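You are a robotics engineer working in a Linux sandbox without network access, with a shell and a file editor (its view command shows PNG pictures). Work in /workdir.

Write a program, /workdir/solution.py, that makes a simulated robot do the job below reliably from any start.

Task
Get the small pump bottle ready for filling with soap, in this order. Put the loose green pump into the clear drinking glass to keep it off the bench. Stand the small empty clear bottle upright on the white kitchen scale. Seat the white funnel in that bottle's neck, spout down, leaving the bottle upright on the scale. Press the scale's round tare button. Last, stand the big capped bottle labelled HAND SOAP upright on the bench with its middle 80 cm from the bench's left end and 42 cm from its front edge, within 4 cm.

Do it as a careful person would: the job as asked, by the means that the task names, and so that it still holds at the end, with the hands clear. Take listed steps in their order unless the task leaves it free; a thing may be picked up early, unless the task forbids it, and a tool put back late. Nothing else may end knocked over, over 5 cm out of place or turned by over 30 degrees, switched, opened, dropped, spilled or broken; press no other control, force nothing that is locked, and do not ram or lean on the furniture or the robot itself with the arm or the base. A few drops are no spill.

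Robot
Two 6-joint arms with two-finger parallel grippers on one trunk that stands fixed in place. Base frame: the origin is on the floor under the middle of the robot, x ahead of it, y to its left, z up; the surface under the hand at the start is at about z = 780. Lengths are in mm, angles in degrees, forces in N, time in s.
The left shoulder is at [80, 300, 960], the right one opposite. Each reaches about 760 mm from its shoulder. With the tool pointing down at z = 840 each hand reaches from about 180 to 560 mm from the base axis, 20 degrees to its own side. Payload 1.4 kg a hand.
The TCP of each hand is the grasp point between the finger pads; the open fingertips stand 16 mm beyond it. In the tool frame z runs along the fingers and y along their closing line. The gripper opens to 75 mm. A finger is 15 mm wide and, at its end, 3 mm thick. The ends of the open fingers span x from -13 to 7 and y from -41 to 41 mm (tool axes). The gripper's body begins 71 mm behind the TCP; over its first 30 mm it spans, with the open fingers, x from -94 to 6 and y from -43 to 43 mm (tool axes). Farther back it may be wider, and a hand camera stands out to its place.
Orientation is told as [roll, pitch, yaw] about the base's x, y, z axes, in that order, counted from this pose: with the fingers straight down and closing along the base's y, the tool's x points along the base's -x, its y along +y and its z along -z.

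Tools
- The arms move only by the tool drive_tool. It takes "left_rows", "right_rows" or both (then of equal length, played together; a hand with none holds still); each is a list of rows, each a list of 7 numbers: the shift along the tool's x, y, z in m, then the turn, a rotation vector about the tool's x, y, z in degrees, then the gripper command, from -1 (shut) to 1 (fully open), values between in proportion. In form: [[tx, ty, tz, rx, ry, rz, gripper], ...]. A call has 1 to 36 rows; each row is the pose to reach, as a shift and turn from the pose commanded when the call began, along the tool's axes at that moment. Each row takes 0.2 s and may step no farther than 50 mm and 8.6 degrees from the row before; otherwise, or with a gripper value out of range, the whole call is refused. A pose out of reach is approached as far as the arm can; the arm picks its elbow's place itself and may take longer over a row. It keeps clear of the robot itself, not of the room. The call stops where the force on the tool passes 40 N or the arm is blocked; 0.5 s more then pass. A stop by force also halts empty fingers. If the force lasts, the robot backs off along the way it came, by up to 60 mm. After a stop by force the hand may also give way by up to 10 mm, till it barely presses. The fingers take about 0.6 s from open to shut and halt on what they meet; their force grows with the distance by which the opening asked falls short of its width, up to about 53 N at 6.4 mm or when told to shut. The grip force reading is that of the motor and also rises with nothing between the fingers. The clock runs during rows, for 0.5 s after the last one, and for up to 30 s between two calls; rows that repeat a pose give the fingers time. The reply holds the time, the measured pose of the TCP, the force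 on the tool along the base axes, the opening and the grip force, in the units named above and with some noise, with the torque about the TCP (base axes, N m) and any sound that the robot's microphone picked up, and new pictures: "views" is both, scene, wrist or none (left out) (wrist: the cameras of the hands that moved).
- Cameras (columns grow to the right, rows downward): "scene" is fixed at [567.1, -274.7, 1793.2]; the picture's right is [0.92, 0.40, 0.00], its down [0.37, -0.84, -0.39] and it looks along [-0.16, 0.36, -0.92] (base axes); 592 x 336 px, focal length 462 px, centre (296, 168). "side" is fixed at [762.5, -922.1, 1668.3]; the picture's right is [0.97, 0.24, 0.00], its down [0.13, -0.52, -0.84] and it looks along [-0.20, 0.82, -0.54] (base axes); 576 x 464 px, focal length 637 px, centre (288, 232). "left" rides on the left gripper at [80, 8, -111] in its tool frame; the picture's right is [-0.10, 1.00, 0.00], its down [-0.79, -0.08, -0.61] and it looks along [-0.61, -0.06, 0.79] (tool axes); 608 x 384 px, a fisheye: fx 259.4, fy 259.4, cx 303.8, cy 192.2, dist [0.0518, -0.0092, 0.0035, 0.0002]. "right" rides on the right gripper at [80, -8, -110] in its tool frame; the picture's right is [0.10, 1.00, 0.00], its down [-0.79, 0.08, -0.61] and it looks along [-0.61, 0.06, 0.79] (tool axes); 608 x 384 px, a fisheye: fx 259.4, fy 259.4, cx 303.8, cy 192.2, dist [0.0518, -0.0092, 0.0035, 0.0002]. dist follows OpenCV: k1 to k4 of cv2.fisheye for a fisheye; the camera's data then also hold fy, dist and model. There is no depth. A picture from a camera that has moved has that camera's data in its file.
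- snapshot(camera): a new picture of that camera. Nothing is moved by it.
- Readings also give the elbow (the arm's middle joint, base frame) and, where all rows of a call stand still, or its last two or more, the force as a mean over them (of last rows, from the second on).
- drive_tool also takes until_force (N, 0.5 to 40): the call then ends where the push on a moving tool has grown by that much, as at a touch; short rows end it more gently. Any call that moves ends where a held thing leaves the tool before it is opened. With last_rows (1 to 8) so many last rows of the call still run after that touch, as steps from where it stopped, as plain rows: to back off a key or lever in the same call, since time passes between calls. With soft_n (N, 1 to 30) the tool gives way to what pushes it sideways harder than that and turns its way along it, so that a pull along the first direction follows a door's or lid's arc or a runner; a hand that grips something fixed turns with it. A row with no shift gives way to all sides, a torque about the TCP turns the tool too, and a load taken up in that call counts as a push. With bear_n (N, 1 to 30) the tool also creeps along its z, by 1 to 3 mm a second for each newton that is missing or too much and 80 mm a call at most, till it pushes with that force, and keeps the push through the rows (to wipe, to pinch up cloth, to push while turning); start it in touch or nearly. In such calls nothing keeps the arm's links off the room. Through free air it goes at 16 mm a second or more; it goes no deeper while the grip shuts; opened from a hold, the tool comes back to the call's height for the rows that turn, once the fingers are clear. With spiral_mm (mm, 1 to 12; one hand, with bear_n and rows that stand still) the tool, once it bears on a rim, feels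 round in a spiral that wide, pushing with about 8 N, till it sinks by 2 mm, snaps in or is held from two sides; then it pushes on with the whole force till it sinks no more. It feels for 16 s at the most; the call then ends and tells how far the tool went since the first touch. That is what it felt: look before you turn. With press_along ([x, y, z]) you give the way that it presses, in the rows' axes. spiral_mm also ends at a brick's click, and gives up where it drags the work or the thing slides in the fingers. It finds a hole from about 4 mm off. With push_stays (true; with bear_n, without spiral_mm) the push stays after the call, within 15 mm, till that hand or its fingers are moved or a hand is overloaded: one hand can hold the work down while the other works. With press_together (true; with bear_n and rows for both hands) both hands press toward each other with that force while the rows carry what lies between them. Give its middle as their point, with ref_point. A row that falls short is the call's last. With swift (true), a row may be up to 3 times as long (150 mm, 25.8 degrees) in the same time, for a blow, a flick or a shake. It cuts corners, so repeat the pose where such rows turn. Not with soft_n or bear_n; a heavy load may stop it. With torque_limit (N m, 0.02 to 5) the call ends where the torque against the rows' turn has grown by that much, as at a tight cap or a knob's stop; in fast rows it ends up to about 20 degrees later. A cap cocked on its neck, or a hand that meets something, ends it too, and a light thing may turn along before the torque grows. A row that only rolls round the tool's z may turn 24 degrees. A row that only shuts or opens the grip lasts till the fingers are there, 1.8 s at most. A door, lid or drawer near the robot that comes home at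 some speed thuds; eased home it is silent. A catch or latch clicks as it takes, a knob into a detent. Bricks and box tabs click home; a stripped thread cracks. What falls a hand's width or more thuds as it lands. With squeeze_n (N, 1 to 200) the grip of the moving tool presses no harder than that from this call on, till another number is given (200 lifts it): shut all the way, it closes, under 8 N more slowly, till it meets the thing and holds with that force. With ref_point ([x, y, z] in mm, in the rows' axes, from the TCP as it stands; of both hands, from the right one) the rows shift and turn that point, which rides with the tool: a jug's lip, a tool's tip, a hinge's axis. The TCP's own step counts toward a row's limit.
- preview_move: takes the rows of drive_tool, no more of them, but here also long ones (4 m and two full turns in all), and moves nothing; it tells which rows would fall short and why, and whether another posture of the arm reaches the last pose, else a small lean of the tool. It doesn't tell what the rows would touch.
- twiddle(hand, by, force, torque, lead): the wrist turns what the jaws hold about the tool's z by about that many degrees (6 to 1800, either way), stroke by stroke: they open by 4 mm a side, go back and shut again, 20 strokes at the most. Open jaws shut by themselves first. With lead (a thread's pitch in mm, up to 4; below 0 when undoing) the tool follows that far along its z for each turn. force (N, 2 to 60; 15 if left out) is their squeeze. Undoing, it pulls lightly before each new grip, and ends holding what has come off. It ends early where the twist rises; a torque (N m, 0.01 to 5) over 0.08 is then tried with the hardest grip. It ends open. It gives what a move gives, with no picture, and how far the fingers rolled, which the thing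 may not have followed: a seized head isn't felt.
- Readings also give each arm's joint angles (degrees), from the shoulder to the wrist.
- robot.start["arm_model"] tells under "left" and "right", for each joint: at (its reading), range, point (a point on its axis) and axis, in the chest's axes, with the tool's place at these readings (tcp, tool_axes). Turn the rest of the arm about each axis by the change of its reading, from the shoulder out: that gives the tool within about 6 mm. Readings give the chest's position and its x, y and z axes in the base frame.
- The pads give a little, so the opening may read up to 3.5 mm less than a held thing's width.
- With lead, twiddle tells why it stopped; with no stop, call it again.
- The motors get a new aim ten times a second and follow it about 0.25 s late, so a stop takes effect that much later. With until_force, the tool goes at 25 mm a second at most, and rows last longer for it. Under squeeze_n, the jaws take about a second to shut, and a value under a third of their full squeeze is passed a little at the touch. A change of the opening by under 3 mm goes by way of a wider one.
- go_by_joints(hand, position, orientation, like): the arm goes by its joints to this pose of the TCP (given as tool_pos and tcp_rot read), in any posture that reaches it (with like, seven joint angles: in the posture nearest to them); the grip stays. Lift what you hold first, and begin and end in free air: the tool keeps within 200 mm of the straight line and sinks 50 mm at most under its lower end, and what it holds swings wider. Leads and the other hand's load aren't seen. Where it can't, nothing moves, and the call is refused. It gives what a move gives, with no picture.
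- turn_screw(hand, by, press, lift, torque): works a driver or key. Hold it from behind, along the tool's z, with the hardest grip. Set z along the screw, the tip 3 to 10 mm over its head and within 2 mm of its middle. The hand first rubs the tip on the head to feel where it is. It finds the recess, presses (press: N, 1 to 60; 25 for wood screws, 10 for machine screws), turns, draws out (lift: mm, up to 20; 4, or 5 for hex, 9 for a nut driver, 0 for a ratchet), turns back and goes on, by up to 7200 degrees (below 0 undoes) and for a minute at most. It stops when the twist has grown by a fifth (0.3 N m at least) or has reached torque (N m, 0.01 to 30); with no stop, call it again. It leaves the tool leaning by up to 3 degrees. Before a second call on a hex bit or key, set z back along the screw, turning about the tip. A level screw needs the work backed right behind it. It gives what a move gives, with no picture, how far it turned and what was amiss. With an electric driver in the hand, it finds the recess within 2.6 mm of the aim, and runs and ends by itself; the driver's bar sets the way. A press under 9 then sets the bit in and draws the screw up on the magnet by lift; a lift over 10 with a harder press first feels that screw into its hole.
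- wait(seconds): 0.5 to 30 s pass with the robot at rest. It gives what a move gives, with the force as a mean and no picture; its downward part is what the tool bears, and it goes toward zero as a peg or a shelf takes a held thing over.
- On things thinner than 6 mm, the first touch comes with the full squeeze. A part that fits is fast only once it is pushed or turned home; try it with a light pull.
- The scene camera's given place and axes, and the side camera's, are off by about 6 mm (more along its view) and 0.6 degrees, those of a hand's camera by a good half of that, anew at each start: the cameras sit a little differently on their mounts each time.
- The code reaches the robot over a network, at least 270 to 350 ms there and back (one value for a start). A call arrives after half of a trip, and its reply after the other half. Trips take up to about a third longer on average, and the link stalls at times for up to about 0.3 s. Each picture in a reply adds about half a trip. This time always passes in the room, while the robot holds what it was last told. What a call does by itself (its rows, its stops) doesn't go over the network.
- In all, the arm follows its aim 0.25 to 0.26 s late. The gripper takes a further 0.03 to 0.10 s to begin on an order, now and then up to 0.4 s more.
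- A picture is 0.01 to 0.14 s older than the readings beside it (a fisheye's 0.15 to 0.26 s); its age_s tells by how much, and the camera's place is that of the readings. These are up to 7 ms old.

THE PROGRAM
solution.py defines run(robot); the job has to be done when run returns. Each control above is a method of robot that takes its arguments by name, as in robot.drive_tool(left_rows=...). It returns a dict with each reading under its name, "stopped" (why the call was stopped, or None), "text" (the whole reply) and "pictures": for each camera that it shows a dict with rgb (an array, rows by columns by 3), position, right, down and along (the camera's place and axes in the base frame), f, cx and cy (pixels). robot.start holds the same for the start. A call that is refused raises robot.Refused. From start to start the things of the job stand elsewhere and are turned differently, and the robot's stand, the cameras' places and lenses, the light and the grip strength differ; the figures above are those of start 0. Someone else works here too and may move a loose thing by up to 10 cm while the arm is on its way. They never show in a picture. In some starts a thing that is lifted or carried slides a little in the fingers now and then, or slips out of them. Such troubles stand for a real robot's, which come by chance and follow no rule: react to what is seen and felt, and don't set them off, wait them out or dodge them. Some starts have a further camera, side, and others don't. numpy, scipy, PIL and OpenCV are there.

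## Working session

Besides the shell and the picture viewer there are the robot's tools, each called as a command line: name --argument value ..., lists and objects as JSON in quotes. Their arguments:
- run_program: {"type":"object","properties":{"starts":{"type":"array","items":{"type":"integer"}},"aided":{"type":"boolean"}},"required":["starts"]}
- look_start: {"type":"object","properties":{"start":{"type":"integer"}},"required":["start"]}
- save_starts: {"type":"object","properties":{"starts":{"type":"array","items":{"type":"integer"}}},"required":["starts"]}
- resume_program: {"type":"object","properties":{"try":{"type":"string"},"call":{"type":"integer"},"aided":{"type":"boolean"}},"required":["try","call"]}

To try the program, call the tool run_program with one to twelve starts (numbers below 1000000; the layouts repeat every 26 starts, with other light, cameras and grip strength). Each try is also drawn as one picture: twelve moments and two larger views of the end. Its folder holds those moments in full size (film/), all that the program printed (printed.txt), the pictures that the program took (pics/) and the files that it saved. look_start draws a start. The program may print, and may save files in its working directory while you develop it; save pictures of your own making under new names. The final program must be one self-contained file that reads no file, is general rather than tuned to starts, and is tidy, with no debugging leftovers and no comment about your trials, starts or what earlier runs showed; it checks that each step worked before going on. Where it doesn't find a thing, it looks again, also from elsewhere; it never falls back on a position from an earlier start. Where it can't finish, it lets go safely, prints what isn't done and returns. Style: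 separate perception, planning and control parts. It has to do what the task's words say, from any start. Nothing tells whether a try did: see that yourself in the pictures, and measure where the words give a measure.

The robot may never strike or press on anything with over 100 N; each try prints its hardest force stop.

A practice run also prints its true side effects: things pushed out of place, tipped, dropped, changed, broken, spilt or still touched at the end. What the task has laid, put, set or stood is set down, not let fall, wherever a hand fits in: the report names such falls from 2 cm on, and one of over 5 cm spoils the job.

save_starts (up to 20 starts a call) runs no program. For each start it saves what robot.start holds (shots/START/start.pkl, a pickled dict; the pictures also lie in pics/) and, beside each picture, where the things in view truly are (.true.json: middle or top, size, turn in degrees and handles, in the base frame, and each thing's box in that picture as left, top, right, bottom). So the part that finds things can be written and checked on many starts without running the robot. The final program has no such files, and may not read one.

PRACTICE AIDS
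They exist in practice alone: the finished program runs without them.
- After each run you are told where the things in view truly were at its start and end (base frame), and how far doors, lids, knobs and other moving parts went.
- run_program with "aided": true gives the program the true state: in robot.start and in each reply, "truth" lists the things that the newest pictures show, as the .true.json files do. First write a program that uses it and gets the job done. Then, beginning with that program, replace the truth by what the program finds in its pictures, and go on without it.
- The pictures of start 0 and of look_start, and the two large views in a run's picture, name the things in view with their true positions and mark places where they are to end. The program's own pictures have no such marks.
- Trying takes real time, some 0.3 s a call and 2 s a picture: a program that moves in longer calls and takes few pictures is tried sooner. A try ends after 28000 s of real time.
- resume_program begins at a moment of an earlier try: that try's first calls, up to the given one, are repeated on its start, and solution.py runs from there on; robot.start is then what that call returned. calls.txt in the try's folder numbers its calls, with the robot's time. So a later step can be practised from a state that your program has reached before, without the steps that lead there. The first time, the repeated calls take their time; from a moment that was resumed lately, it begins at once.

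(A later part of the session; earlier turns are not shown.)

```bash
cd /workdir; cat src/d_perception.py
```

```text
# ======================================================================================
# Perception
# ======================================================================================


def soft(response, half=0.04):
    """A response squeezed into 0 to 1."""
    response = np.maximum(response, 0)
    return response / (response + half)


class Picture:
    """One picture with its lens, and how strongly it shows each kind of edge."""

    def __init__(self, camera, data):
        self.camera = camera
        self.rgb = np.asarray(data["rgb"], np.float32)
        self.stated = shift(data["position"])
        self.stated[:3, :3] = Rotation.from_matrix(np.c_[data["right"], data["down"], data["along"]]).as_matrix()
        self.focal, self.centre = data["f"], np.array([data["cx"], data["cy"]]) - 0.5
        self.bend = np.r_[data["dist"][::-1], 1] if data.get("model") == "fisheye" else None
        red, green, blue = cv2.split(self.rgb)
        self.grey = (red + green + blue) / 3
        self.warmth = (red - (green + blue) / 2) / (self.grey + 12)
        self.greenness = (green - np.maximum(red, blue)) / (self.grey + 25)
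        local = cv2.GaussianBlur(self.grey, (0, 0), 3)
        level = cv2.blur(cv2.dilate(local, np.ones((9, 9))), (5, 5))[..., None] * 0.9 + 12
        first, second = ((0, 1), (1, 0)), ((0, 2), (1, 1), (2, 0))
        self.grey_slope = self.derivatives(self.grey, 0.8, first) / level
        self.grey_curve = self.derivatives(self.grey - local, 1.0, second) / level
        self.warm_slope = self.derivatives(self.warmth, 1.1, first)
        self.green_slope = self.derivatives(self.greenness, 0.9, first)
        rows, columns = np.indices(self.grey.shape)
        self.open = np.zeros(self.grey.shape, np.uint8)
        self.open[3:-3, 3:-3] = 1
        if self.bend is not None:
            self.open[np.hypot(columns - self.centre[0], rows - self.centre[1]) > 0.485 * columns.shape[1]] = 0

    @staticmethod
    def derivatives(image, blur, orders):
        return np.dstack([ndimage.gaussian_filter(image, blur, order) for order in orders])

    def project(self, points):
        """The pixels of points given in the camera's frame."""
        if self.bend is None:
            return self.centre + self.focal * points[..., :2] / np.maximum(points[..., 2:], 1)
        across = length(points[..., :2]) + 1e-9
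        angle = np.minimum(np.arctan2(across, points[..., 2]), 1.8)
        return self.centre + points[..., :2] * (self.focal * angle * np.polyval(self.bend, angle**2) / across)[..., None]

    @staticmethod
    def sample(image, pixels, how=cv2.INTER_CUBIC):
        count = pixels.size // 2
        grid = np.zeros((count // 256 + 1, 256, 2), np.float32)
        grid.reshape(-1, 2)[:count] = pixels.reshape(-1, 2)
        values = cv2.remap(image, grid, None, how).reshape((-1,) + image.shape[2:])
        return values[:count].reshape(pixels.shape[:-1] + image.shape[2:])

    def shows(self, pixels):
        return self.sample(self.open, pixels, cv2.INTER_NEAREST) > 0

    def cover(self, points, margin):
        """Rules out what lies behind a convex piece, given in the camera's frame."""
        points = points[points[:, 2] > 0]
        if len(points) > 2:
            hull = cv2.convexHull(self.project(points).round().astype(np.int32))
            cv2.fillConvexPoly(self.open, hull, 0)
            if margin:
                cv2.polylines(self.open, [hull], True, 0, 2 * margin)

    def response(self, cue, pixels, normals):
        """How much the picture looks like that cue at the pixels, going out along the normals."""
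        def slope(image):
            return (self.sample(image, pixels) * normals).sum(axis=-1)

        if cue in (DARK_LINE, LIGHT_LINE):
            across, down = normals[..., 0], normals[..., 1]
            weights = np.stack([across**2, 2 * across * down, down**2], axis=-1)
            return (self.sample(self.grey_curve, pixels) * weights).sum(axis=-1) * (2 if cue == DARK_LINE else -2)
        if cue == RIM:
            return np.maximum(self.response(LIGHT_LINE, pixels, normals), 0) + 0.7 * self.response(ANY_EDGE, pixels, normals)
        if cue == GREEN_EDGE:
            return -slope(self.green_slope)
        if cue == ANY_EDGE:
            return np.hypot(slope(self.grey_slope), 1.5 * slope(self.warm_slope))
        if cue == GREY_EDGE:
            return 0.6 * np.minimum(abs(slope(self.grey_slope)), 0.5) + 2.5 * slope(self.warm_slope)
        return slope(self.grey_slope) * (1 if cue == LIGHTER else -1)

    def responses(self, cues, pixels, normals):
        """Like response, with one cue for each row of pixels."""
        result = np.zeros(pixels.shape[:-1], np.float32)
        for cue in np.unique(cues):
            result[cues == cue] = self.response(cue, pixels[cues == cue], normals[cues == cue])
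        return result

    def trace(self, outline, pose):
        """The pixels and outward normals of an outline at a pose in the camera's frame."""
        pixels, along, outward = (self.project(place(pose, outline.points + 0.3 * way))
                                  for way in (0, outline.along, outline.outward))
        normals = unit((along - pixels)[:, ::-1] * (1, -1))
        return pixels, normals * np.sign(((outward - pixels) * normals).sum(axis=1))[:, None]


class Belief:
    """A joint normal estimate of named groups of small corrections."""

    def __init__(self):
        self.mean, self.covariance, self.slots = np.zeros(0), np.zeros((0, 0)), {}

    def __getitem__(self, name):
        return self.mean[self.slots[name]]

    def fade(self, name, keep, added):
        """Keeps that share of a group and adds doubt: a covariance, or standard deviations."""
        added = np.diag(np.square(added)) if np.ndim(added) == 1 else added
        if name not in self.slots:
            self.slots[name] = slice(len(self.mean), len(self.mean) + len(added))
            self.mean, self.covariance = np.pad(self.mean, (0, len(added))), np.pad(self.covariance, (0, len(added)))
        slot = self.slots[name]
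        scale = np.ones(len(self.mean))
        scale[slot] = keep
        self.mean = self.mean * scale
        self.covariance = self.covariance * np.outer(scale, scale)
        self.covariance[slot, slot] += added

    def root(self):
        values, vectors = np.linalg.eigh(self.covariance)
        return vectors * np.sqrt(np.maximum(values, 0))

    def sensitivity(self, pose_of, names):
        """How a pose moves with each correction: one 3 x 4 matrix each, to apply to world points."""
        result = np.zeros((len(self.mean), 3, 4))
        back = inverse(pose_of())
        for name in names:
            for index in range(self.slots[name].start, self.slots[name].stop):
                self.mean[index] += 1e-3
                result[index] = (pose_of() @ back - np.eye(4))[:3] * 1e3
                self.mean[index] -= 1e-3
        return result


@dataclass
class Thing:
    """A thing with its first guessed pose, in the world or in the tool's frame of a hand."""
    shape: Shape
    anchor: np.ndarray
    hand: str = None


class Clutter:
    """How high unknown things on the bench may reach, on a grid."""

    STEP, CORNER, CELLS = 15.0, np.array([-300.0, -1050.0]), (100, 140)

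    def __init__(self):
        self.heights = np.zeros(self.CELLS)

    def spots(self):
        return lattice(*(self.CORNER[axis] + self.STEP * np.arange(self.CELLS[axis]) for axis in (0, 1)), [BENCH_HEIGHT])

    def gap(self, points):
        cells = np.clip(np.rint((points[:, :2] - self.CORNER) / self.STEP).astype(int), 0, np.subtract(self.CELLS, 1))
        return (points[:, 2] - self.heights[tuple(cells.T)]).min()


class World:
    """Where the things, the hands and the cameras truly are.

    The arms' readings and the cameras' stated places are off by millimetres and degrees, so
    their errors are estimated along with the things' poses.
    """

    PLAY = np.array([0.17, 0.15, 0.15, 0.17, 0.17, 0.17])

    def __init__(self, start):
        self.chains = {hand: Chain(start, hand) for hand in HANDS}
        self.belief, self.things, self.angles, self.opening, self.force = Belief(), {}, {}, {}, {}
        self.clutter = Clutter()
        for camera in ("scene", "side"):
            self.belief.fade(camera, 0, [5, 5, 10, 0.5, 0.5, 0.5])
        for hand in HANDS:
            self.belief.fade(hand, 0, [2, 2, 4.5, 0.35, 0.35, 0.35])
            self.belief.fade((hand, "base"), 0, [14, 6, 5, 0.5, 0.8, 0])
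            self.belief.fade((hand, "tool"), 0, [2, 2, 2])
            self.belief.fade((hand, "zero"), 0, [1.5, 2, 2, 2.5, 2.5, 2.5])
            self.belief.fade((hand, "flex"), 0, [0, 0.3, 0.5, 0.5, 0, 0])
            self.belief.fade((hand, "play"), 0, self.PLAY)
        self.read(start)

    def read(self, reply):
        """Takes in the readings of a reply."""
        for hand in HANDS:
            pose = shift(reply[hand + "_tool_pos"])
            pose[:3, :3] = Rotation.from_euler("xyz", reply[hand + "_tcp_rot"], degrees=True).as_matrix()
            angles = self.chains[hand].solve(pose @ pointing(0, 0))
            moved = abs(angles - self.angles.get(hand, angles))
            keep = np.exp(-length(moved) / 80 - 0.3 * np.clip(moved - 0.15, 0, 1))
            self.belief.fade((hand, "play"), keep, self.PLAY * np.sqrt(1 - keep**2))
            self.angles[hand], self.opening[hand] = angles, reply[hand + "_width"]
            self.force[hand] = np.array(reply[hand + "_wrist_force"])

    def joint_errors(self, hand, angles):
        levers = np.sin(np.radians(np.cumsum(angles[1:4]))) * (2.0, 1.0, 0.5)
        loads = np.r_[0, np.cumsum(levers[::-1])[::-1], 0, 0]
        return self.belief[hand, "zero"] + self.belief[hand, "play"] + self.belief[hand, "flex"] * loads

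    def base_error(self, hand):
        base = self.chains[hand].base
        return shift(base) @ nudge(self.belief[hand, "base"]) @ shift(-base)

    def links(self, hand, angles=None):
        """The true poses of an arm's links when its joints read so, or as they read now."""
        angles = self.angles[hand] if angles is None else angles
        links = self.base_error(hand) @ np.array(self.chains[hand].links(angles + self.joint_errors(hand, angles)))
        links[TOOL_LINK] = links[TOOL_LINK] @ shift(self.belief[hand, "tool"])
        return links

    def tool(self, hand, angles=None):
        return self.links(hand, angles)[TOOL_LINK]

    def angles_for(self, hand, pose):
        """What the joints read when the tool truly has that pose."""
        angles = self.chains[hand].solve(inverse(self.base_error(hand)) @ pose @ shift(-self.belief[hand, "tool"]))
        return angles - self.joint_errors(hand, angles - self.joint_errors(hand, angles))

    def camera(self, picture):
        pose = picture.stated @ nudge(self.belief[picture.camera])
        if picture.camera in HANDS:
            hand = picture.camera
            return self.tool(hand) @ inverse(self.chains[hand].tool(self.angles[hand])) @ pose
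        return pose

    def pose(self, name):
        thing = self.things[name]
        pose = thing.anchor @ nudge(self.belief[name])
        return self.tool(thing.hand) @ pose if thing.hand else pose

    def position(self, name, point=(0, 0, 0)):
        return place(self.pose(name), point)

    def grip(self, name):
        """A held thing's pose in the tool's frame."""
        return self.things[name].anchor @ nudge(self.belief[name])

    def held(self, hand):
        return next((name for name, thing in self.things.items() if thing.hand == hand), None)

    def put(self, name, pose, doubt, hand=None, shape=None):
        """Starts a thing afresh at a pose, free or in a hand."""
        self.things[name] = Thing(shape or SHAPES[name], inverse(self.tool(hand)) @ pose if hand else pose, hand)
        self.doubt(name, doubt, keep=0)

    def doubt(self, name, deviations, keep=1):
        """Adds doubt about a thing's shift and turn, in the world's axes or those of its hand."""
        axes = np.kron(np.eye(2), self.things[name].anchor[:3, :3])
        self.belief.fade(name, keep, axes.T @ np.diag(np.square(deviations)) @ axes)

    def rest(self, name, pose, spread):
        """Starts a thing afresh where it stands or lies, its place known to about that spread."""
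        if name == "pump" or lean(pose) > 20:
            self.put(name, pose, [spread, spread, 2, 4, 4, 8])
            self.belief.fade(name, 1, [0, 0, 0, 0, 0, 15])
        elif pose[2, 3] > BENCH_HEIGHT + 50:
            self.put(name, pose, [spread, spread, 2, 3, 3, 1])
        else:
            upright = shift(pose[:3, 3]) @ turn(bearing(pose[:3, 0]) * Z)
            self.put(name, upright, [spread, spread, 0.3, 0.1, 0.1, 30 if name == "bottle" else 2])

    def middle(self, name):
        return self.position(name, SHAPES[name].middle())

    def grounded(self, points):
        """The points of the bench, or of the scale, that lie under the given ones."""
        points = np.array(points, float)
        points[..., 2] = BENCH_HEIGHT
        if "scale" in self.things:
            points[..., 2] += SCALE_TOP * (SHAPES["scale"].distance(place(inverse(self.pose("scale")), points)) < 3)
        return points

    def depth(self, points):
        """How far points lie behind the bench's front edge."""
        return place(inverse(self.pose("front")), points)[..., 0]

    @contextlib.contextmanager
    def trial(self):
        """Takes back, afterwards, all that was learnt within."""
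        saved = copy.deepcopy(self.belief), dict(self.things)
        try:
            yield
        finally:
            self.belief, self.things = saved

    @staticmethod
    def arm_groups(hand):
        return [(hand, part) for part in ("base", "zero", "flex", "play", "tool")] if hand in HANDS else []

    def pieces(self, hand, angles=None, opening=None):
        """The convex pieces of an arm with its hand and camera, as point sets in the world."""
        links = self.links(hand, angles)
        fingers = hand_pieces(hand, self.opening[hand] if opening is None else opening)
        return [place(links[link], points)
                for link, points in CAMERA_PIECES + LINK_PIECES + [(TOOL_LINK, piece) for piece in fingers]]

    def mask_robot(self, picture):
        back = inverse(self.camera(picture))
        for hand in HANDS:
            own = hand == picture.camera
            for piece in self.pieces(hand)[len(CAMERA_PIECES) if own else 0:]:
                picture.cover(place(back, piece), 3)


class Sighting:
    """One thing's outline as it should show in a picture, and the edges found across it."""

    STEP = 0.5

    def __init__(self, pixels, normals, cues, gains, noise, picture, now):
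        self.pixels, self.normals, self.gains, self.noise, self.now = pixels, normals, gains, noise, now.copy()
        self.reach = float(np.clip(np.ceil(3.5 * length(gains).max()), 6, 50))
        self.offsets = np.arange(-self.reach, self.reach + 0.1, self.STEP)
        across = pixels[:, None] + normals[:, None] * self.offsets[:, None]
        self.profiles = picture.responses(cues, across, normals[:, None]) * picture.shows(across)
        self.rows = np.arange(len(pixels))
        self.share = min(1.0, 16 / len(pixels))
        self.match(now)

    def columns(self, offsets):
        return np.clip(np.rint((offsets + self.reach) / self.STEP).astype(int), 1, len(self.offsets) - 2)

    def expected(self, state):
        return self.gains @ (state - self.now)

    def match(self, state):
        """Finds, for each point, the edge next to where the state puts it."""
        near = np.exp(-(self.offsets - self.expected(state)[:, None]) ** 2 / 8)
        column = self.columns(self.offsets[np.argmax(soft(self.profiles, 0.1) * near, axis=1)])
        for _ in range(3):
            before, peak, after = (self.profiles[self.rows, column + step] for step in (-1, 0, 1))
            top = np.clip((after - before) / np.maximum(4 * peak - 2 * before - 2 * after, 1e-6), -1, 1)
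            self.found = self.offsets[column] + self.STEP * top
            column = self.columns(self.found)
        self.strength = soft(np.maximum(peak, 0) ** 2, 0.03**2)

    def agreement(self, state):
        """For each point, from 0 to 1, how well a clear edge lies where the state puts it."""
        return self.strength / (1 + ((self.found - self.expected(state)) / (2.5 * self.noise)) ** 2) ** 2

    def merit(self, blur):
        """The profiles' worth for a search that is still that many pixels coarse."""
        wide = ndimage.maximum_filter1d(soft(self.profiles, 0.06), 2 * int(blur / self.STEP / 2) + 1, axis=1)
        return ndimage.gaussian_filter1d(wide, blur / self.STEP / 2, axis=1)


class Tracker:
    """Corrects the world so that the things' outlines fall on the edges in a picture.

    A state is a correction of the belief, in units of the belief's own doubt.
    """

    SEEN = 0.4

    def __init__(self, world):
        self.world = world
        self.random = np.random.default_rng(0)
        self.mounted, self.shown = set(), {}

    def prepare(self, camera, data):
        """A picture with the robot masked; a hand's camera is first aligned on its own fingers."""
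        world, picture = self.world, Picture(camera, data)
        if camera in HANDS and camera not in self.mounted and world.opening[camera] > FULL_OPENING - 0.5:
            world.put("fingers", world.tool(camera), [0.2] * 6, camera, gripper_shape(camera))
            if self.observe(picture, ["fingers"]).get("fingers", 0) > 0.7:
                self.mounted.add(camera)
            del world.things["fingers"]
        world.mask_robot(picture)
        return picture

    def observe(self, picture, names=None, near=False):
        """Takes a picture in; tells, from 0 to 1, how well each thing in view was seen."""
        belief = self.world.belief
        mean, root = belief.mean.copy(), belief.root()
        state, spread = np.zeros(len(mean)), np.eye(len(mean))
        support = {}
        for stage in ("fine", "fine") if near else ("all", "all", "each", "fine"):
            belief.mean = mean + root @ state
            sightings = self.sightings(picture, names or list(self.world.things), root, state)
            if not sightings:
                belief.mean = mean
                return {}
            if stage == "all":
                state = self.search(list(sightings.values()), state, spread)
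                spread = 0.3 * spread
                continue
            if stage == "each":
                support = self.search_each(sightings, state)
            seen = [sighting for name, sighting in sightings.items() if near or support.get(name, 0) > self.SEEN]
            state, spread = self.fit(seen, state)
        belief.mean, belief.covariance = mean + root @ state, root @ spread @ root.T
        return {name: float(sighting.agreement(state).mean()) for name, sighting in sightings.items()}

    def try_out(self, picture, name, pose, spread):
        """How well a picture bears out that a thing rests near a pose, and the pose that fits best."""
        with self.world.trial():
            self.world.rest(name, pose, spread)
            support = self.observe(picture, [name]).get(name, 0)
            return support * min(1, self.shown[name] / 0.4), self.world.pose(name)

    def sightings(self, picture, names, root, state):
        world = self.world
        camera = world.camera(picture)
        back, eye = inverse(camera), camera[:3, 3]
        camera_motion = world.belief.sensitivity(lambda: world.camera(picture),
                                                 [picture.camera] + world.arm_groups(picture.camera))
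        poses = {name: world.pose(name) for name in world.things}
        result = {}
        for name in names:
            thing, pose = world.things[name], poses[name]
            outline = thing.shape.outline(place(inverse(pose), eye))
            pixels, normals = picture.trace(outline, back @ pose)
            keep = np.unique(np.c_[pixels // 3, outline.cues], axis=0, return_index=True)[1]
            whole, keep = len(keep), keep[picture.shows(pixels[keep])]
            for other, other_pose in poses.items():
                into = inverse(other_pose)
                keep = keep[~world.things[other].shape.hides(place(into @ pose, outline.points[keep]), place(into, eye))]
            self.shown[name] = len(keep) / max(whole, 1)
            if len(keep) < 10:
                continue
            points, pixels, normals = place(pose, outline.points[keep]), pixels[keep], normals[keep]
            slopes = np.stack([((picture.project(place(back, points + 0.1 * axis)) - pixels) * normals).sum(axis=1) * 10
                               for axis in (X, Y, Z)], axis=1)
            motion = world.belief.sensitivity(lambda: world.pose(name), [name] + world.arm_groups(thing.hand))
            levers = slopes[:, :, None] * np.c_[points, np.ones(len(points))][:, None]
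            gains = levers.reshape(-1, 12) @ (motion - camera_motion).reshape(-1, 12).T @ root
            noise = np.hypot(0.45, 0.45 * length(slopes))
            result[name] = Sighting(pixels, normals, outline.cues[keep], gains, noise, picture, state)
        return result

    def search(self, sightings, centre, spread):
        """The state near centre that lays most of the outlines on edges, by narrowing random trials."""
        root = np.linalg.cholesky(spread + 1e-9 * np.eye(len(spread)))
        gains = np.vstack([sighting.gains for sighting in sightings]) @ root
        _, sizes, ways = np.linalg.svd(gains, full_matrices=False)
        ways = ways[:8] @ root.T
        extent = length(sizes) / np.sqrt(len(gains))
        middle, scatter = np.zeros(len(ways)), 2 * np.eye(len(ways))
        for blur in np.geomspace(np.clip(extent, 1.5, 12), 1.2, 8 if extent > 3 else 3):
            trials = self.random.multivariate_normal(middle, scatter, 1500 if extent > 3 else 300)
            scores = -0.3 * (trials**2).sum(axis=1)
            for sighting in sightings:
                offsets = sighting.expected(centre) + trials @ (sighting.gains @ ways.T).T
                scores += sighting.merit(blur)[sighting.rows, sighting.columns(offsets)].sum(axis=1)
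            best = trials[np.argsort(-scores)[:len(trials) // 15]]
            middle, scatter = best.mean(axis=0), 1.4 * np.cov(best.T)
        return centre + middle @ ways

    def search_each(self, sightings, state):
        """Seeks each thing within the doubt that the others leave; tells how well it is seen."""
        support = {name: sighting.agreement(state).mean() for name, sighting in sightings.items()}
        for name in sorted(sightings, key=support.get, reverse=True):
            sighting = sightings[name]
            others = [sightings[other] for other in sightings if other != name and support[other] > self.SEEN]
            fits = []
            for guess in (state, self.search([sighting], *self.fit(others, state))):
                sighting.match(guess)
                fitted = self.fit(others + [sighting], guess)[0]
                sighting.match(fitted)
                fits.append((sighting.agreement(fitted).mean(), fitted))
            support[name], fitted = max(fits, key=lambda fit: fit[0])
            sighting.match(fitted)
            if support[name] > self.SEEN:
                state[:] = fitted
        return support

    @staticmethod
    def fit(sightings, state):
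        """The robust least-squares state for the matched edges, and its covariance."""
        for _ in range(6):
            normal, pull = np.eye(len(state)), np.zeros(len(state))
            for sighting in sightings:
                weighted = sighting.gains.T * (sighting.share * sighting.agreement(state) / sighting.noise**2)
                normal += weighted @ sighting.gains
                pull += weighted @ (sighting.found + sighting.gains @ sighting.now)
            state = np.linalg.solve(normal, pull)
        return state, np.linalg.inv(normal)
```

```bash
cd /workdir; cat src/e_finder.py
```

```text
def ramp(values, low, high):
    return np.clip((values - low) / (high - low), 0, 1).astype(np.float32)


class Finder:
    """Searches one picture for things whose place is not known."""

    FARTHEST = 950.0

    def __init__(self, world, picture, earlier=None):
        self.world, self.picture = world, copy.copy(picture)
        self.picture.open = picture.open.copy()
        camera = world.camera(picture)
        self.eye, self.back = camera[:3, 3], inverse(camera)
        busy = cv2.GaussianBlur(length(picture.grey_curve), (0, 0), 1.2)
        light, warmth, green = (cv2.GaussianBlur(image, (0, 0), 1.0)
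                                for image in (np.log(picture.grey + 12), picture.warmth, picture.greenness))
        bench = self.pixels(lattice(spaced(350, 750, 12), spaced(-350, 350, 12), [BENCH_HEIGHT]))
        bench = bench[picture.shows(bench)]
        usual = [np.median(picture.sample(image, bench) if len(bench) > 50 else image)
                 for image in (light, warmth, green, busy)]
        light, warmth, green, busy = light - usual[0], warmth - usual[1], green - usual[2], busy - usual[3]
        grey = ramp(-warmth, 0.01, 0.045) * ramp(-green, -0.15, -0.1) * ramp(light, -1.3, -0.9)
        self.tints = {"grey": grey, "white": grey * ramp(light, -0.1, 0.3), "greenish": ramp(green, 0.08, 0.18),
                      "green": ramp(green, 0.25, 0.55), "busy": ramp(busy, 0.004, 0.03),
                      "wood": ramp(warmth, -0.075, -0.04) * ramp(-warmth, -0.3, -0.2) * ramp(light, -1.3, -0.9)}
        self.tints["changed"] = np.ones_like(grey)
        if earlier:
            ratio = cv2.GaussianBlur(np.log((picture.rgb + 12) / (earlier.rgb + 12)), (0, 0), 0.8)
            change = cv2.GaussianBlur(length(ratio - np.median(ratio, axis=(0, 1))), (0, 0), 1.5)
            self.tints["changed"] = ramp(change - 1.5 * np.median(change), 0.01, 0.07)
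        self.tints.update({"not " + name: 1 - tint for name, tint in self.tints.items()})

    def pixels(self, points):
        return self.picture.project(place(self.back, points))

    def rate(self, name, look, rest, spots):
        """How much the picture looks like the thing resting so at each of the spots."""
        picture, scores = self.picture, np.ones(len(spots))
        for patch in look.patches:
            alive = scores > 0
            pixels = self.pixels(spots[alive, None] + place(rest, patch.points))
            values = picture.sample(self.tints[patch.tint], pixels, cv2.INTER_LINEAR)
            scores[alive] *= 1 - patch.weight * (1 - np.where(picture.shows(pixels), values, 0.4).mean(axis=1))
            scores[scores < 0.17] = 0
        alive = np.flatnonzero(scores)
        tiles = (spots[alive] // (0.15 * (self.eye[2] - BENCH_HEIGHT))) @ (1000, 1, 0)
        for tile in np.unique(tiles):
            group = alive[tiles == tile]
            pose = shift(spots[group].mean(axis=0)) @ rest
            eye = place(inverse(pose), self.eye)
            outline = SHAPES[name].outline(eye)
            pixels, normals = picture.trace(outline, self.back @ pose)
            keep = np.unique(pixels // max(2, np.ptp(pixels, axis=0).max() / 25), axis=0, return_index=True)[1]
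            keep = keep[~SHAPES[name].hides(outline.points[keep], eye)]
            pixels = self.pixels(place(rest, outline.points[keep])[:, None] + spots[group])
            edges = soft(picture.responses(outline.cues[keep], pixels, normals[keep, None]), 0.05)
            scores[group] = np.sqrt(scores[group]) * np.where(picture.shows(pixels), edges, 0.25).mean(axis=0)
        return scores

    def spots(self, look, near, within):
        """A grid over the bench around a place, as far as the look's first tint shows close by."""
        steps = spaced(-1.5 * within, 1.5 * within, look.grid)
        spots = self.world.grounded(near + lattice(steps, steps, [0]))
        spots = spots[(self.world.depth(spots) > 20) & (length(spots[:, :2]) < self.FARTHEST)]
        patch, shown = look.patches[0], np.zeros(len(spots), bool)
        for angle in look.turns[::1 + len(look.turns) * len(patch.points) // 100]:
            pixels = self.pixels(spots[:, None] + place(turn(angle * Z) @ look.rest, patch.points))
            values = self.picture.sample(self.tints[patch.tint], pixels, cv2.INTER_LINEAR)
            shown |= (values * self.picture.shows(pixels)).mean(axis=1) > 0.25
        return spots[shown]

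    def find(self, name, looks, near, within):
        """The likeliest poses of a thing with their scores, best first; a score halves at that distance."""
        found = [(score / (1 + (length(pose[:2, 3] - near[:2]) / within) ** 2), pose)
                 for look in looks for score, pose in self.best(name, look, self.spots(look, near, within), look.turns)]
        return sorted(found, key=lambda result: -result[0])

    def find_front(self):
        return self.best("front", FRONT_LOOK, spaced(0, 450, 4)[:, None] * X + BENCH_HEIGHT * Z, FRONT_LOOK.turns)

    def find_end(self):
        """Where the front edge meets the bench's left end."""
        front = self.world.pose("front")
        return self.best("end", END_LOOK, place(front, spaced(200, 1400, 2)[:, None] * Y), [bearing(front[:3, 0])])

    def best(self, name, look, spots, turns):
        scores = np.array([self.rate(name, look, turn(angle * Z) @ look.rest, spots) for angle in turns])
        found = []
        while len(found) < 6 and scores.any():
            which, spot = np.unravel_index(scores.argmax(), scores.shape)
            found.append(self.refine(name, look, turns[which], spots[spot]))
            scores[:, length(spots - spots[spot]) < 25] = 0
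        return sorted(found, key=lambda result: -result[0])

    def refine(self, name, look, angle, spot):
        steps = np.linspace(-look.grid, look.grid, 7)
        spots = spot + lattice(steps, steps, [0])
        results = []
        for extra in np.linspace(-0.5, 0.5, 5) * (look.turns[1] - look.turns[0]) if len(look.turns) > 1 else [0]:
            rest = turn((angle + extra) * Z) @ look.rest
            scores = self.rate(name, look, rest, spots)
            results.append((scores.max(), shift(spots[scores.argmax()]) @ rest))
        return max(results, key=lambda result: result[0])

    def map_clutter(self):
        """Marks the columns on the bench that show no wood from their foot up, and nothing ruled out."""
        clutter = self.world.clutter
        spots, heights = clutter.spots(), np.arange(0, 200, 20)
        pixels = self.pixels(spots[:, None] + heights[:, None] * Z)
        filled = self.picture.shows(pixels) & (self.picture.sample(self.tints["wood"], pixels, cv2.INTER_LINEAR) < 0.5)
        filled[self.world.depth(spots) < 20] = False
        tops = ndimage.grey_opening(20.0 * filled.cumprod(axis=1).sum(axis=1).reshape(clutter.CELLS), 3)
        clutter.heights = ndimage.grey_dilation(np.where(tops > 0, BENCH_HEIGHT + tops, 0), 5)

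    def rule_out(self, names):
        """Keeps known things from being taken for others."""
        for name in names:
            for solid in SHAPES[name].solids:
                self.picture.cover(place(self.back @ self.world.pose(name), solid.surface), 1)
```

```bash
cd /workdir; cat src/f_planning.py
```

```text
# ======================================================================================
# Planning
# ======================================================================================

STAND = Shape([Block((-100, -448, 800), (158, 448, 852)), Block((-70, -45, 852), (30, 45, 1600))])
HOVER = 75.0
SAFE_HEIGHT = BENCH_HEIGHT + SOAP_TOP + 15
OPENINGS = {"pump": 50.0, "bottle": FULL_OPENING, "funnel": FULL_OPENING, "soap": FULL_OPENING}
BASES = {"pump": "glass", "bottle": "scale", "funnel": "bottle"}
SOAP_FROM_LEFT, SOAP_FROM_FRONT = 800.0, 420.0
FUNNEL_DEPTH = 35.0
FINGER_CORNER = np.array([6.0, 0.0, FINGER_TIP])


@dataclass
class Option:
    """A tool pose for one hand, with the pose that it gives the held thing."""
    cost: float
    hand: str
    tool: np.ndarray
    thing: np.ndarray = None


def cheapest(options, extra_cost, leeway=0.0):
    """The option that costs least, to within the leeway, once its dearly reckoned extra cost is added."""
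    best = Option(np.inf, None, None)
    for option in sorted(options, key=lambda option: option.cost):
        if option.cost + leeway >= best.cost:
            break
        option.cost += extra_cost(option)
        best = min(best, option, key=lambda option: option.cost)
    return best if best.hand else None


def holding(rest, grip):
    """The tool pose that has a held thing at a rest, spun about its axis to have the fingers close along y."""
    return rest @ turn((90 - bearing(grip[1, :3])) * Z) @ inverse(grip)


class Planner:
    """Chooses hands, poses and routes that are within reach and clear of everything."""

    JOINT_MARGIN = 3.0

    def __init__(self, world):
        self.world = world

    # ---- reach and room

    def straight_on(self, hand, point):
        return bearing(point - self.world.chains[hand].base)

    def posture(self, hand, tool):
        """The joint angles for a tool pose; where a joint would end, the place is kept before the turn."""
        chain, wanted = self.world.chains[hand], self.world.angles_for(hand, tool)
        low, high = Chain.LOW + self.JOINT_MARGIN, Chain.HIGH - self.JOINT_MARGIN
        angles = np.clip(wanted, low, high)
        for _ in range(4 * (angles != wanted).any()):
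            levers = chain.levers(angles) * ((low < angles) & (angles < high))
            miss = tool[:3, 3] - self.world.tool(hand, angles)[:3, 3]
            angles = np.clip(angles + levers.T @ np.linalg.solve(levers @ levers.T + 2 * np.eye(3), miss), low, high)
        return angles

    def line(self, hand, last, first=None):
        first = self.world.tool(hand) if first is None else first
        return [self.posture(hand, pose) for pose in straight(first, last)]

    def gaps(self, hand, angles, opening=None, ignore=()):
        """The gaps from the arm, and from what it holds, to each obstacle."""
        world, held = self.world, self.world.held(hand)
        bodies = {"arm": np.vstack(world.pieces(hand, angles, opening))}
        if held:
            bodies["load"] = place(world.tool(hand, angles) @ world.grip(held), SHAPES[held].surface())
        gaps = {}
        for body, points in bodies.items():
            points = points[length(points - world.chains[hand].base) > 170]
            gaps[body, "stand"] = STAND.distance(points).min()
            gaps[body, "bench"] = points[:, 2].min() - BENCH_HEIGHT
            gaps[body, "clutter"] = world.clutter.gap(points)
            for name, thing in world.things.items():
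                if thing.shape.solids and not thing.hand and name not in ignore:
                    local = place(inverse(world.pose(name)), points)
                    distances = length(local)
                    gaps[body, name] = thing.shape.distance(local[distances < distances.min() + 160]).min()
        return gaps

    def strain(self, hand, tools, opening=None, target=None, ignore=()):
        """The cost of taking tool poses: grows near joint ends and obstacles, infinite if impossible."""
        postures, slack = [], np.inf
        for tool in tools:
            postures.append(self.world.angles_for(hand, tool))
            slack = min(slack, self.world.chains[hand].slack(postures[-1]))
            if slack < self.JOINT_MARGIN:
                return np.inf
        costs = {}
        for angles in postures:
            for (body, obstacle), gap in self.gaps(hand, angles, opening, ignore).items():
                if body == "load":
                    continue
                if obstacle == "clutter":
                    cost = 3.0 * (gap < 0)
                elif obstacle in (target, "bench"):
                    cost = np.inf if gap < 0 else 0
                else:
                    cost = np.inf if gap < 2 else 8 * max(0, 1 - gap / 35) ** 2
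                costs[obstacle] = max(cost, costs.get(obstacle, 0))
        return sum(costs.values()) + 4 * max(0, 1 - slack / 20) ** 2

    def route(self, hand, goal):
        """Joint angles that lead to the goal's, as low as is clear; a held thing goes in straight lines."""
        world = self.world
        first, last = world.tool(hand), world.tool(hand, goal)
        ends = [(pose[:3, 3], self.gaps(hand, angles)) for pose, angles in ((first, world.angles[hand]), (last, goal))]
        low, high = sorted((first[2, 3], last[2, 3]))
        routes = []
        for level in [low] + [high + extra for extra in (0, 30, 60, 100, 150, 200, 260)]:
            up, over = (raised(pose, max(0, level - pose[2, 3])) for pose in (first, last))
            path = self.line(hand, up)
            if world.held(hand):
                path += self.line(hand, over, up)
            else:
                path += list(spaced(path[-1], self.posture(hand, over), 4))
            path += self.line(hand, last, over)
            lack = 0.0
            for angles in path:
                position = world.tool(hand, angles)[:3, 3]
                for key, gap in self.gaps(hand, angles).items():
                    wanted = 12 if key in (("load", "bench"), ("load", "scale")) else 30
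                    wanted = min([wanted] + [gaps[key] - 2 + 0.2 * length(position - end) for end, gaps in ends])
                    lack = max(lack, min(wanted - gap, 5) if key[1] == "clutter" else wanted - gap)
            routes.append((lack, level, path))
            if lack == 0:
                break
        return min(routes, key=lambda route: route[:2])[2]

    @staticmethod
    def parked(hand):
        return np.array([85.0 if hand == "left" else -85.0, -35.0, 105.0, 70.0, 0.0, 0.0])

    # ---- looking

    def view(self, point, distance, swing=0.0, hands=HANDS):
        """A pose from which a hand's camera sees a point past the fingers, swung round it if it can be."""
        options = []
        for hand, extra, tilt, scale in itertools.product(hands, range(-90, 91, 15), range(0, 71, 10),
                                                          (0.8, 1, 1.25, 1.6, 2)):
            sight = CAMERA_PLACE + scale * distance * unit(np.array([-0.27, 0, 1]))
            tool = shift(point) @ pointing(self.straight_on(hand, point) + swing + extra, tilt) @ shift(-sight)
            low = max(0, SAFE_HEIGHT - tool[2, 3])
            options.append(Option((abs(extra) + abs(tilt - 20) + low) / 25 + 3 * abs(np.log(scale)), hand, tool))
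        return cheapest(options, lambda option: self.strain(option.hand, [option.tool, raised(option.tool, -25)]))

    # ---- grasping

    def grasps(self, name, pose):
        """The tool poses that would hold a thing across its axis and keep the fingers off the ground."""
        standing = lean(pose) < 20
        height, depth = {"pump": (0, 0), "bottle": (72, 0), "funnel": (FUNNEL_TOP - 2, 2),
                         "soap": (SOAP_TOP - 8, 5) if standing else (95, 0)}[name]
        point = place(pose, height * Z)
        fingers = np.vstack(hand_pieces("right", OPENINGS[name])[:2])
        ground = self.world.grounded(point)[2]
        options = []
        for hand, tilt in itertools.product(HANDS, range(10, 106, 5) if standing else range(0, 61, 10)):
            step = 15 if standing or tilt > 25 else 30 if tilt else 360
            for extra, side in itertools.product(range(-180, 180, step), (1, -1)):
                ahead = pointing(self.straight_on(hand, point) + extra, tilt)[:3, 2]
                closing = side * unit(np.cross(pose[:3, 2], ahead))
                tool = shift(point)
                tool[:3, :3] = np.c_[np.cross(closing, ahead), closing, ahead]
                tool = tool @ shift(3 * X)
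                back = max(depth, (ground + 4 - place(tool, fingers)[:, 2].min()) / max(-ahead[2], 0.1))
                cost = abs(extra) / 60 + abs(tilt - 35) / 20 if standing else tilt / 40 + 6 * abs(closing[2])
                if back < 11 and not (standing and (side < 0 or abs(extra) > 90)):
                    options.append(Option(cost, hand, backed(tool, back), pose))
        return options

    def best_grasp(self, name, pose, onward, known, leeway=0.0):
        """The best grasp of a thing at a pose for which onward finds a way to set it down."""
        def cost(option):
            grip = inverse(option.tool) @ pose
            key = (option.hand, round(np.degrees(np.arctan2(-grip[0, 2], -grip[2, 2])) / 5))
            if not known.get(key, True):
                return np.inf
            strain = self.strain(option.hand, [option.tool, backed(option.tool, HOVER), raised(option.tool, 20)],
                                 OPENINGS[name], name)
            if strain < np.inf and key not in known:
                known[key] = onward(name, option.hand, grip)
            return strain + known[key].cost if known.get(key) else np.inf

        with self.world.trial():
            self.world.put(name, pose, [0] * 6)
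            return cheapest(self.grasps(name, pose), cost, leeway)

    def grasp(self, name):
        """The best grasp from which the thing can be set down where it belongs."""
        return self.best_grasp(name, self.world.pose(name), self.release, {})

    def relay(self, name):
        """A grasp, and a place to lay the thing down from which it can be taken to where it belongs."""
        releases, second_grasps = {}, {}

        def then(rest):
            if rest.tobytes() not in second_grasps and len(second_grasps) < 60:
                second_grasps[rest.tobytes()] = self.best_grasp(name, rest, self.release, releases, 1.5)
            return second_grasps[rest.tobytes()].cost if second_grasps.get(rest.tobytes()) else np.inf

        def lay_down(name, hand, grip):
            return self.aside(name, hand, grip, then)

        grasp = self.best_grasp(name, self.world.pose(name), lay_down, {}, 6.0)
        return grasp and (grasp, lay_down(name, grasp.hand, inverse(grasp.tool) @ grasp.thing))

    def adjusted(self, name, grasp):
        """A grasp's tool pose, shifted and turned along with the thing as it is now known."""
        pose = self.world.pose(name)
        point = place(inverse(grasp.thing), grasp.tool[:3, 3]) * Z
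        twist = np.degrees(np.cross(grasp.thing[:3, 2], pose[:3, 2])) * Z
        return shift(place(pose, point)) @ turn(twist) @ shift(-place(grasp.thing, point)) @ grasp.tool

    # ---- setting down

    def goal(self, name):
        """The place where a thing's foot belongs."""
        world = self.world
        if name == "soap":
            front = world.pose("front")
            left_end = place(inverse(front), world.position("end"))[1]
            return place(front, (SOAP_FROM_FRONT, left_end - SOAP_FROM_LEFT, 0))
        return world.position(BASES[name], {"pump": GLASS_FLOOR * Z, "bottle": PAN,
                                            "funnel": (BOTTLE_TOP - FUNNEL_DEPTH) * Z}[name])

    @staticmethod
    def descent(name):
        """The heights over its rest at which a thing is halted and looked at; the last is where it is let go."""
        return {"pump": (GLASS_TOP - GLASS_FLOOR + 20, 45, 1),
                "funnel": (FUNNEL_DEPTH + 18, FUNNEL_DEPTH + 7, 20, 1), "soap": (25, -4)}.get(name, (16, -3))

    def in_glass(self, heading, slant):
        """The pose of the pump with its tube's tip in the glass and its head leaning toward a heading."""
        return (shift(self.goal("pump")) @ turn(heading * Z) @ shift(-0.87 * slant * X) @ turn(slant * Y)
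                @ shift(-PUMP_TIP * Z))

    def seats(self, name):
        """The poses that a thing may have when it rests in the thing that it belongs in."""
        if name == "pump" and "glass" in self.world.things:
            return [self.in_glass(heading, 37) for heading in range(0, 360, 20)]
        return [shift(self.goal(name))] if name == "funnel" and "bottle" in self.world.things else []

    def release(self, name, hand, grip):
        """The best tool pose that has a thing, held so, where it belongs."""
        goal, button = self.goal(name), self.world.position("scale", BUTTON)
        straight_on = self.straight_on(hand, goal)
        options = []
        for extra in range(-135, 136, 15):
            if name == "pump":
                rests = [(3 - abs(slant) / 10, self.in_glass(straight_on + extra, slant)) for slant in range(-30, 31, 10)]
                rests = [(cost + max(0, 2 - length(rest[:2, 3] - button[:2]) / 70), rest) for cost, rest in rests]
            else:
                rests = [(way / 8, shift(goal) @ turn(straight_on * Z) @ shift(-way * X) @ turn(extra * Z))
                         for way in {"bottle": (0, 15, 30), "funnel": (0,), "soap": (0, 8, 16)}[name]]
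            options += [Option(cost + abs(extra) / 60, hand, holding(rest, grip), rest) for cost, rest in rests]
        return cheapest(options, lambda option: self.strain(
            hand, [option.tool, raised(option.tool, self.descent(name)[0]), backed(option.tool, HOVER)],
            OPENINGS[name], "glass" if name == "pump" else None, [name]))

    def aside(self, name, hand, grip, then=lambda rest: 0):
        """The best tool pose that has a thing, held so, resting on a free part of the bench."""
        world, shape = self.world, SHAPES[name]
        spots = lattice(spaced(200, 700, 50), spaced(-500, 500, 50), [BENCH_HEIGHT])
        tilts = {"pump": (87, -87), "funnel": (67, -67)}.get(name, (0, 90, -90))
        here, options = world.middle(name), []
        for spot in spots[world.depth(spots) > 90]:
            room = min(thing.shape.distance(place(inverse(world.pose(other)), spot + 15 * Z))
                       for other, thing in world.things.items() if thing.shape.solids and other != name)
            if room < 85 or world.clutter.gap(spot + disc(60, 5)) < 0:
                continue
            cost = length(spot - here) / 300 + abs(length(spot - world.chains[hand].base) - 430) / 60
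            for extra, tilt in itertools.product(range(-120, 121, 30), tilts):
                rest = shift(spot) @ turn((self.straight_on(hand, spot) + extra) * Z) @ shape.resting(turn(tilt * Y))
                options.append(Option(cost + abs(tilt) / 45, hand, holding(rest, grip), rest))

        def extra_cost(option):
            strain = self.strain(hand, [option.tool, raised(option.tool, 25), backed(option.tool, HOVER)],
                                 OPENINGS[name], None, [name])
            return strain + then(option.thing) if strain < 3 else np.inf

        return cheapest(options, extra_cost, 4.0)

    def press(self):
        """The best pose that has the corner of the shut fingers on the tare button."""
        button = self.world.position("scale", BUTTON)
        options = [Option(abs(extra) / 60 + abs(tilt - 30) / 20, hand,
                          shift(button) @ pointing(self.straight_on(hand, button) + extra, tilt) @ shift(-FINGER_CORNER))
                   for hand in HANDS for extra in range(-135, 136, 15) for tilt in range(15, 51, 5)]
        return cheapest(options, lambda option: self.strain(
            option.hand, [option.tool, raised(option.tool, 50)], 0.0, "scale"))
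```

```bash
cd /workdir; cat src/g_control.py
```

```text
# ======================================================================================
# Control
# ======================================================================================


class Trouble(Exception):
    """Something did not work out."""


class Arm:
    """Drives one arm along joint paths, leading its soft joints by what friction and load hold back."""

    FRICTION = np.array([0.2, 0.57, 0.46, 0.43, 0.25, 0.24])
    SAG = np.array([0.0, -0.1, 0.03, -0.16, 0.0, 0.0])
    GIVE_PER_NM = np.array([0.0, 0.72, 0.72, 5.7, 5.7, 5.7])
    TAKE_UP = 0.3
    ROWS_PER_CALL = 36

    def __init__(self, robot, world, hand):
        self.robot, self.world, self.hand, self.chain = robot, world, hand, world.chains[hand]
        self.commanded = self.chain.tool(world.angles[hand])
        self.opening, self.load, self.reply = FULL_OPENING, 0.0, robot.start

    def send(self, poses, **options):
        """Commands one row for each pose."""
        for first in range(0, len(poses), self.ROWS_PER_CALL):
            part = poses[first:first + self.ROWS_PER_CALL]
            rows = [np.r_[as_six(inverse(self.commanded) @ pose) / np.repeat((1000, 1), 3),
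                          2 * self.opening / FULL_OPENING - 1].tolist() for pose in part]
            try:
                self.reply = self.robot.drive_tool(**{self.hand + "_rows": rows}, **options)
            except self.robot.Refused as refusal:
                raise Trouble(f"a move was refused: {refusal}") from refusal
            self.world.read(self.reply)
            self.commanded = part[-1]
            if self.reply["stopped"] or "out of reach" in self.reply["text"]:
                self.commanded, self.load = self.chain.tool(self.world.angles[self.hand]), 0.0
                raise Trouble(self.reply["stopped"] or "a pose was out of reach")

    def follow(self, path, step, load=None):
        """Goes along joint angles by about step mm a row, taking up or handing over weight on the way."""
        start, load = self.world.angles[self.hand], self.load if load is None else load
        rows = self.paced(np.vstack([start, *path]), step, int(2 * abs(load - self.load)))
        lead = self.chain.solve(self.commanded) - start - self.load * self.lift_lead(start)
        poses = [self.commanded]
        for previous, angles, borne in zip([start, *rows], rows, np.linspace(self.load, load, len(rows) + 1)[1:]):
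            sliding = self.SAG + np.sign(angles - previous) * self.FRICTION
            lead = sliding + (lead - sliding) * np.exp(-abs(angles - previous) / self.TAKE_UP)
            poses += self.small_steps(poses[-1], self.chain.tool(angles + lead + borne * self.lift_lead(angles)))
        self.load = load
        self.send(poses[1:] if load else poses[1:] + poses[-1:])

    def paced(self, path, step, extra_rows):
        """The joint angles of each row along a path, easing in and out."""
        tools = [self.chain.tool(angles) for angles in path]
        changes = np.array([as_six(inverse(a) @ b) for a, b in itertools.pairwise(tools)])
        travel = np.r_[0, np.cumsum(np.maximum(length(changes[:, :3]), 5.5 * length(changes[:, 3:])))]
        count = int(travel[-1] / step) + 3 + extra_rows
        paces = np.minimum(3, np.minimum(np.arange(count), np.arange(count)[::-1]) + 1)
        marks = travel[-1] * np.cumsum(paces) / paces.sum()
        return np.stack([np.interp(marks, travel, column) for column in path.T], axis=1)

    @staticmethod
    def small_steps(first, last):
        change = as_six(inverse(first) @ last)
        count = int(max(length(change[:3]) / 48, length(change[3:]) / 8.2)) + 1
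        return [first @ nudge(change * share) for share in np.linspace(0, 1, count + 1)[1:]]

    def lift_lead(self, angles):
        """The lead of the joints that bears one newton at the tool."""
        return self.GIVE_PER_NM * np.degrees(self.chain.levers(angles)[2]) / 1000

    def weigh(self, wanted):
        """Corrects the borne weight by how far the tool hangs below where the wanted angles have it."""
        angles = self.world.angles[self.hand]
        sag = self.chain.tool(wanted)[2, 3] - self.chain.tool(angles)[2, 3]
        self.load = float(np.clip(self.load + sag / (self.chain.levers(angles)[2] @ self.lift_lead(angles)), 0.5, 8))

    def grip(self, opening, squeeze=200):
        self.opening = opening
        self.send([self.commanded] * 2, squeeze_n=squeeze)


class Pilot:
    """Takes the hands along planned ways; while one works, the other is parked beside the robot."""

    def __init__(self, robot, world, planner):
        self.world, self.planner = world, planner
        self.arms = {hand: Arm(robot, world, hand) for hand in HANDS}

    def drive(self, hand, path, step, load=None):
        arm = self.arms[hand]
        arm.follow(path, step, load)
        if arm.load:
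            arm.weigh(path[-1])

    def is_parked(self, hand):
        return abs(self.world.angles[hand] - self.planner.parked(hand)).max() < 5

    def park(self, *hands):
        for hand in hands:
            if not self.is_parked(hand):
                self.drive(hand, self.planner.route(hand, self.planner.parked(hand)), 40)

    def go(self, hand, tool):
        """Goes to a pose by a route clear of everything."""
        self.park(HANDS[hand == "left"])
        self.drive(hand, self.planner.route(hand, self.planner.posture(hand, tool)), 18 if self.world.held(hand) else 40)

    def move(self, hand, tool, step=10, within=np.inf, load=None):
        """Goes straight to a pose, and makes up for what it misses by more than the given distance."""
        self.drive(hand, self.planner.line(hand, tool), step, load)
        for _ in range(4):
            now = self.world.tool(hand)
            if not within < length((tool - now)[:3, 3] * (1, 1, 0.5)) < 12:
                break
            change = as_six(inverse(now) @ tool) * np.repeat((1, 0.25), 3)
            self.drive(hand, self.planner.line(hand, now @ nudge(change)), step)

    def rise(self, hand):
        """Lifts the hand straight up, till all of it is higher than the things of the job."""
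        tool = self.world.tool(hand)
        lowest = place(tool, np.vstack([FINGER, CAMERA_PIECES[-1][1]]))[:, 2].min()
        if lowest < SAFE_HEIGHT:
            self.move(hand, raised(tool, SAFE_HEIGHT + 10 - lowest), 20)
```

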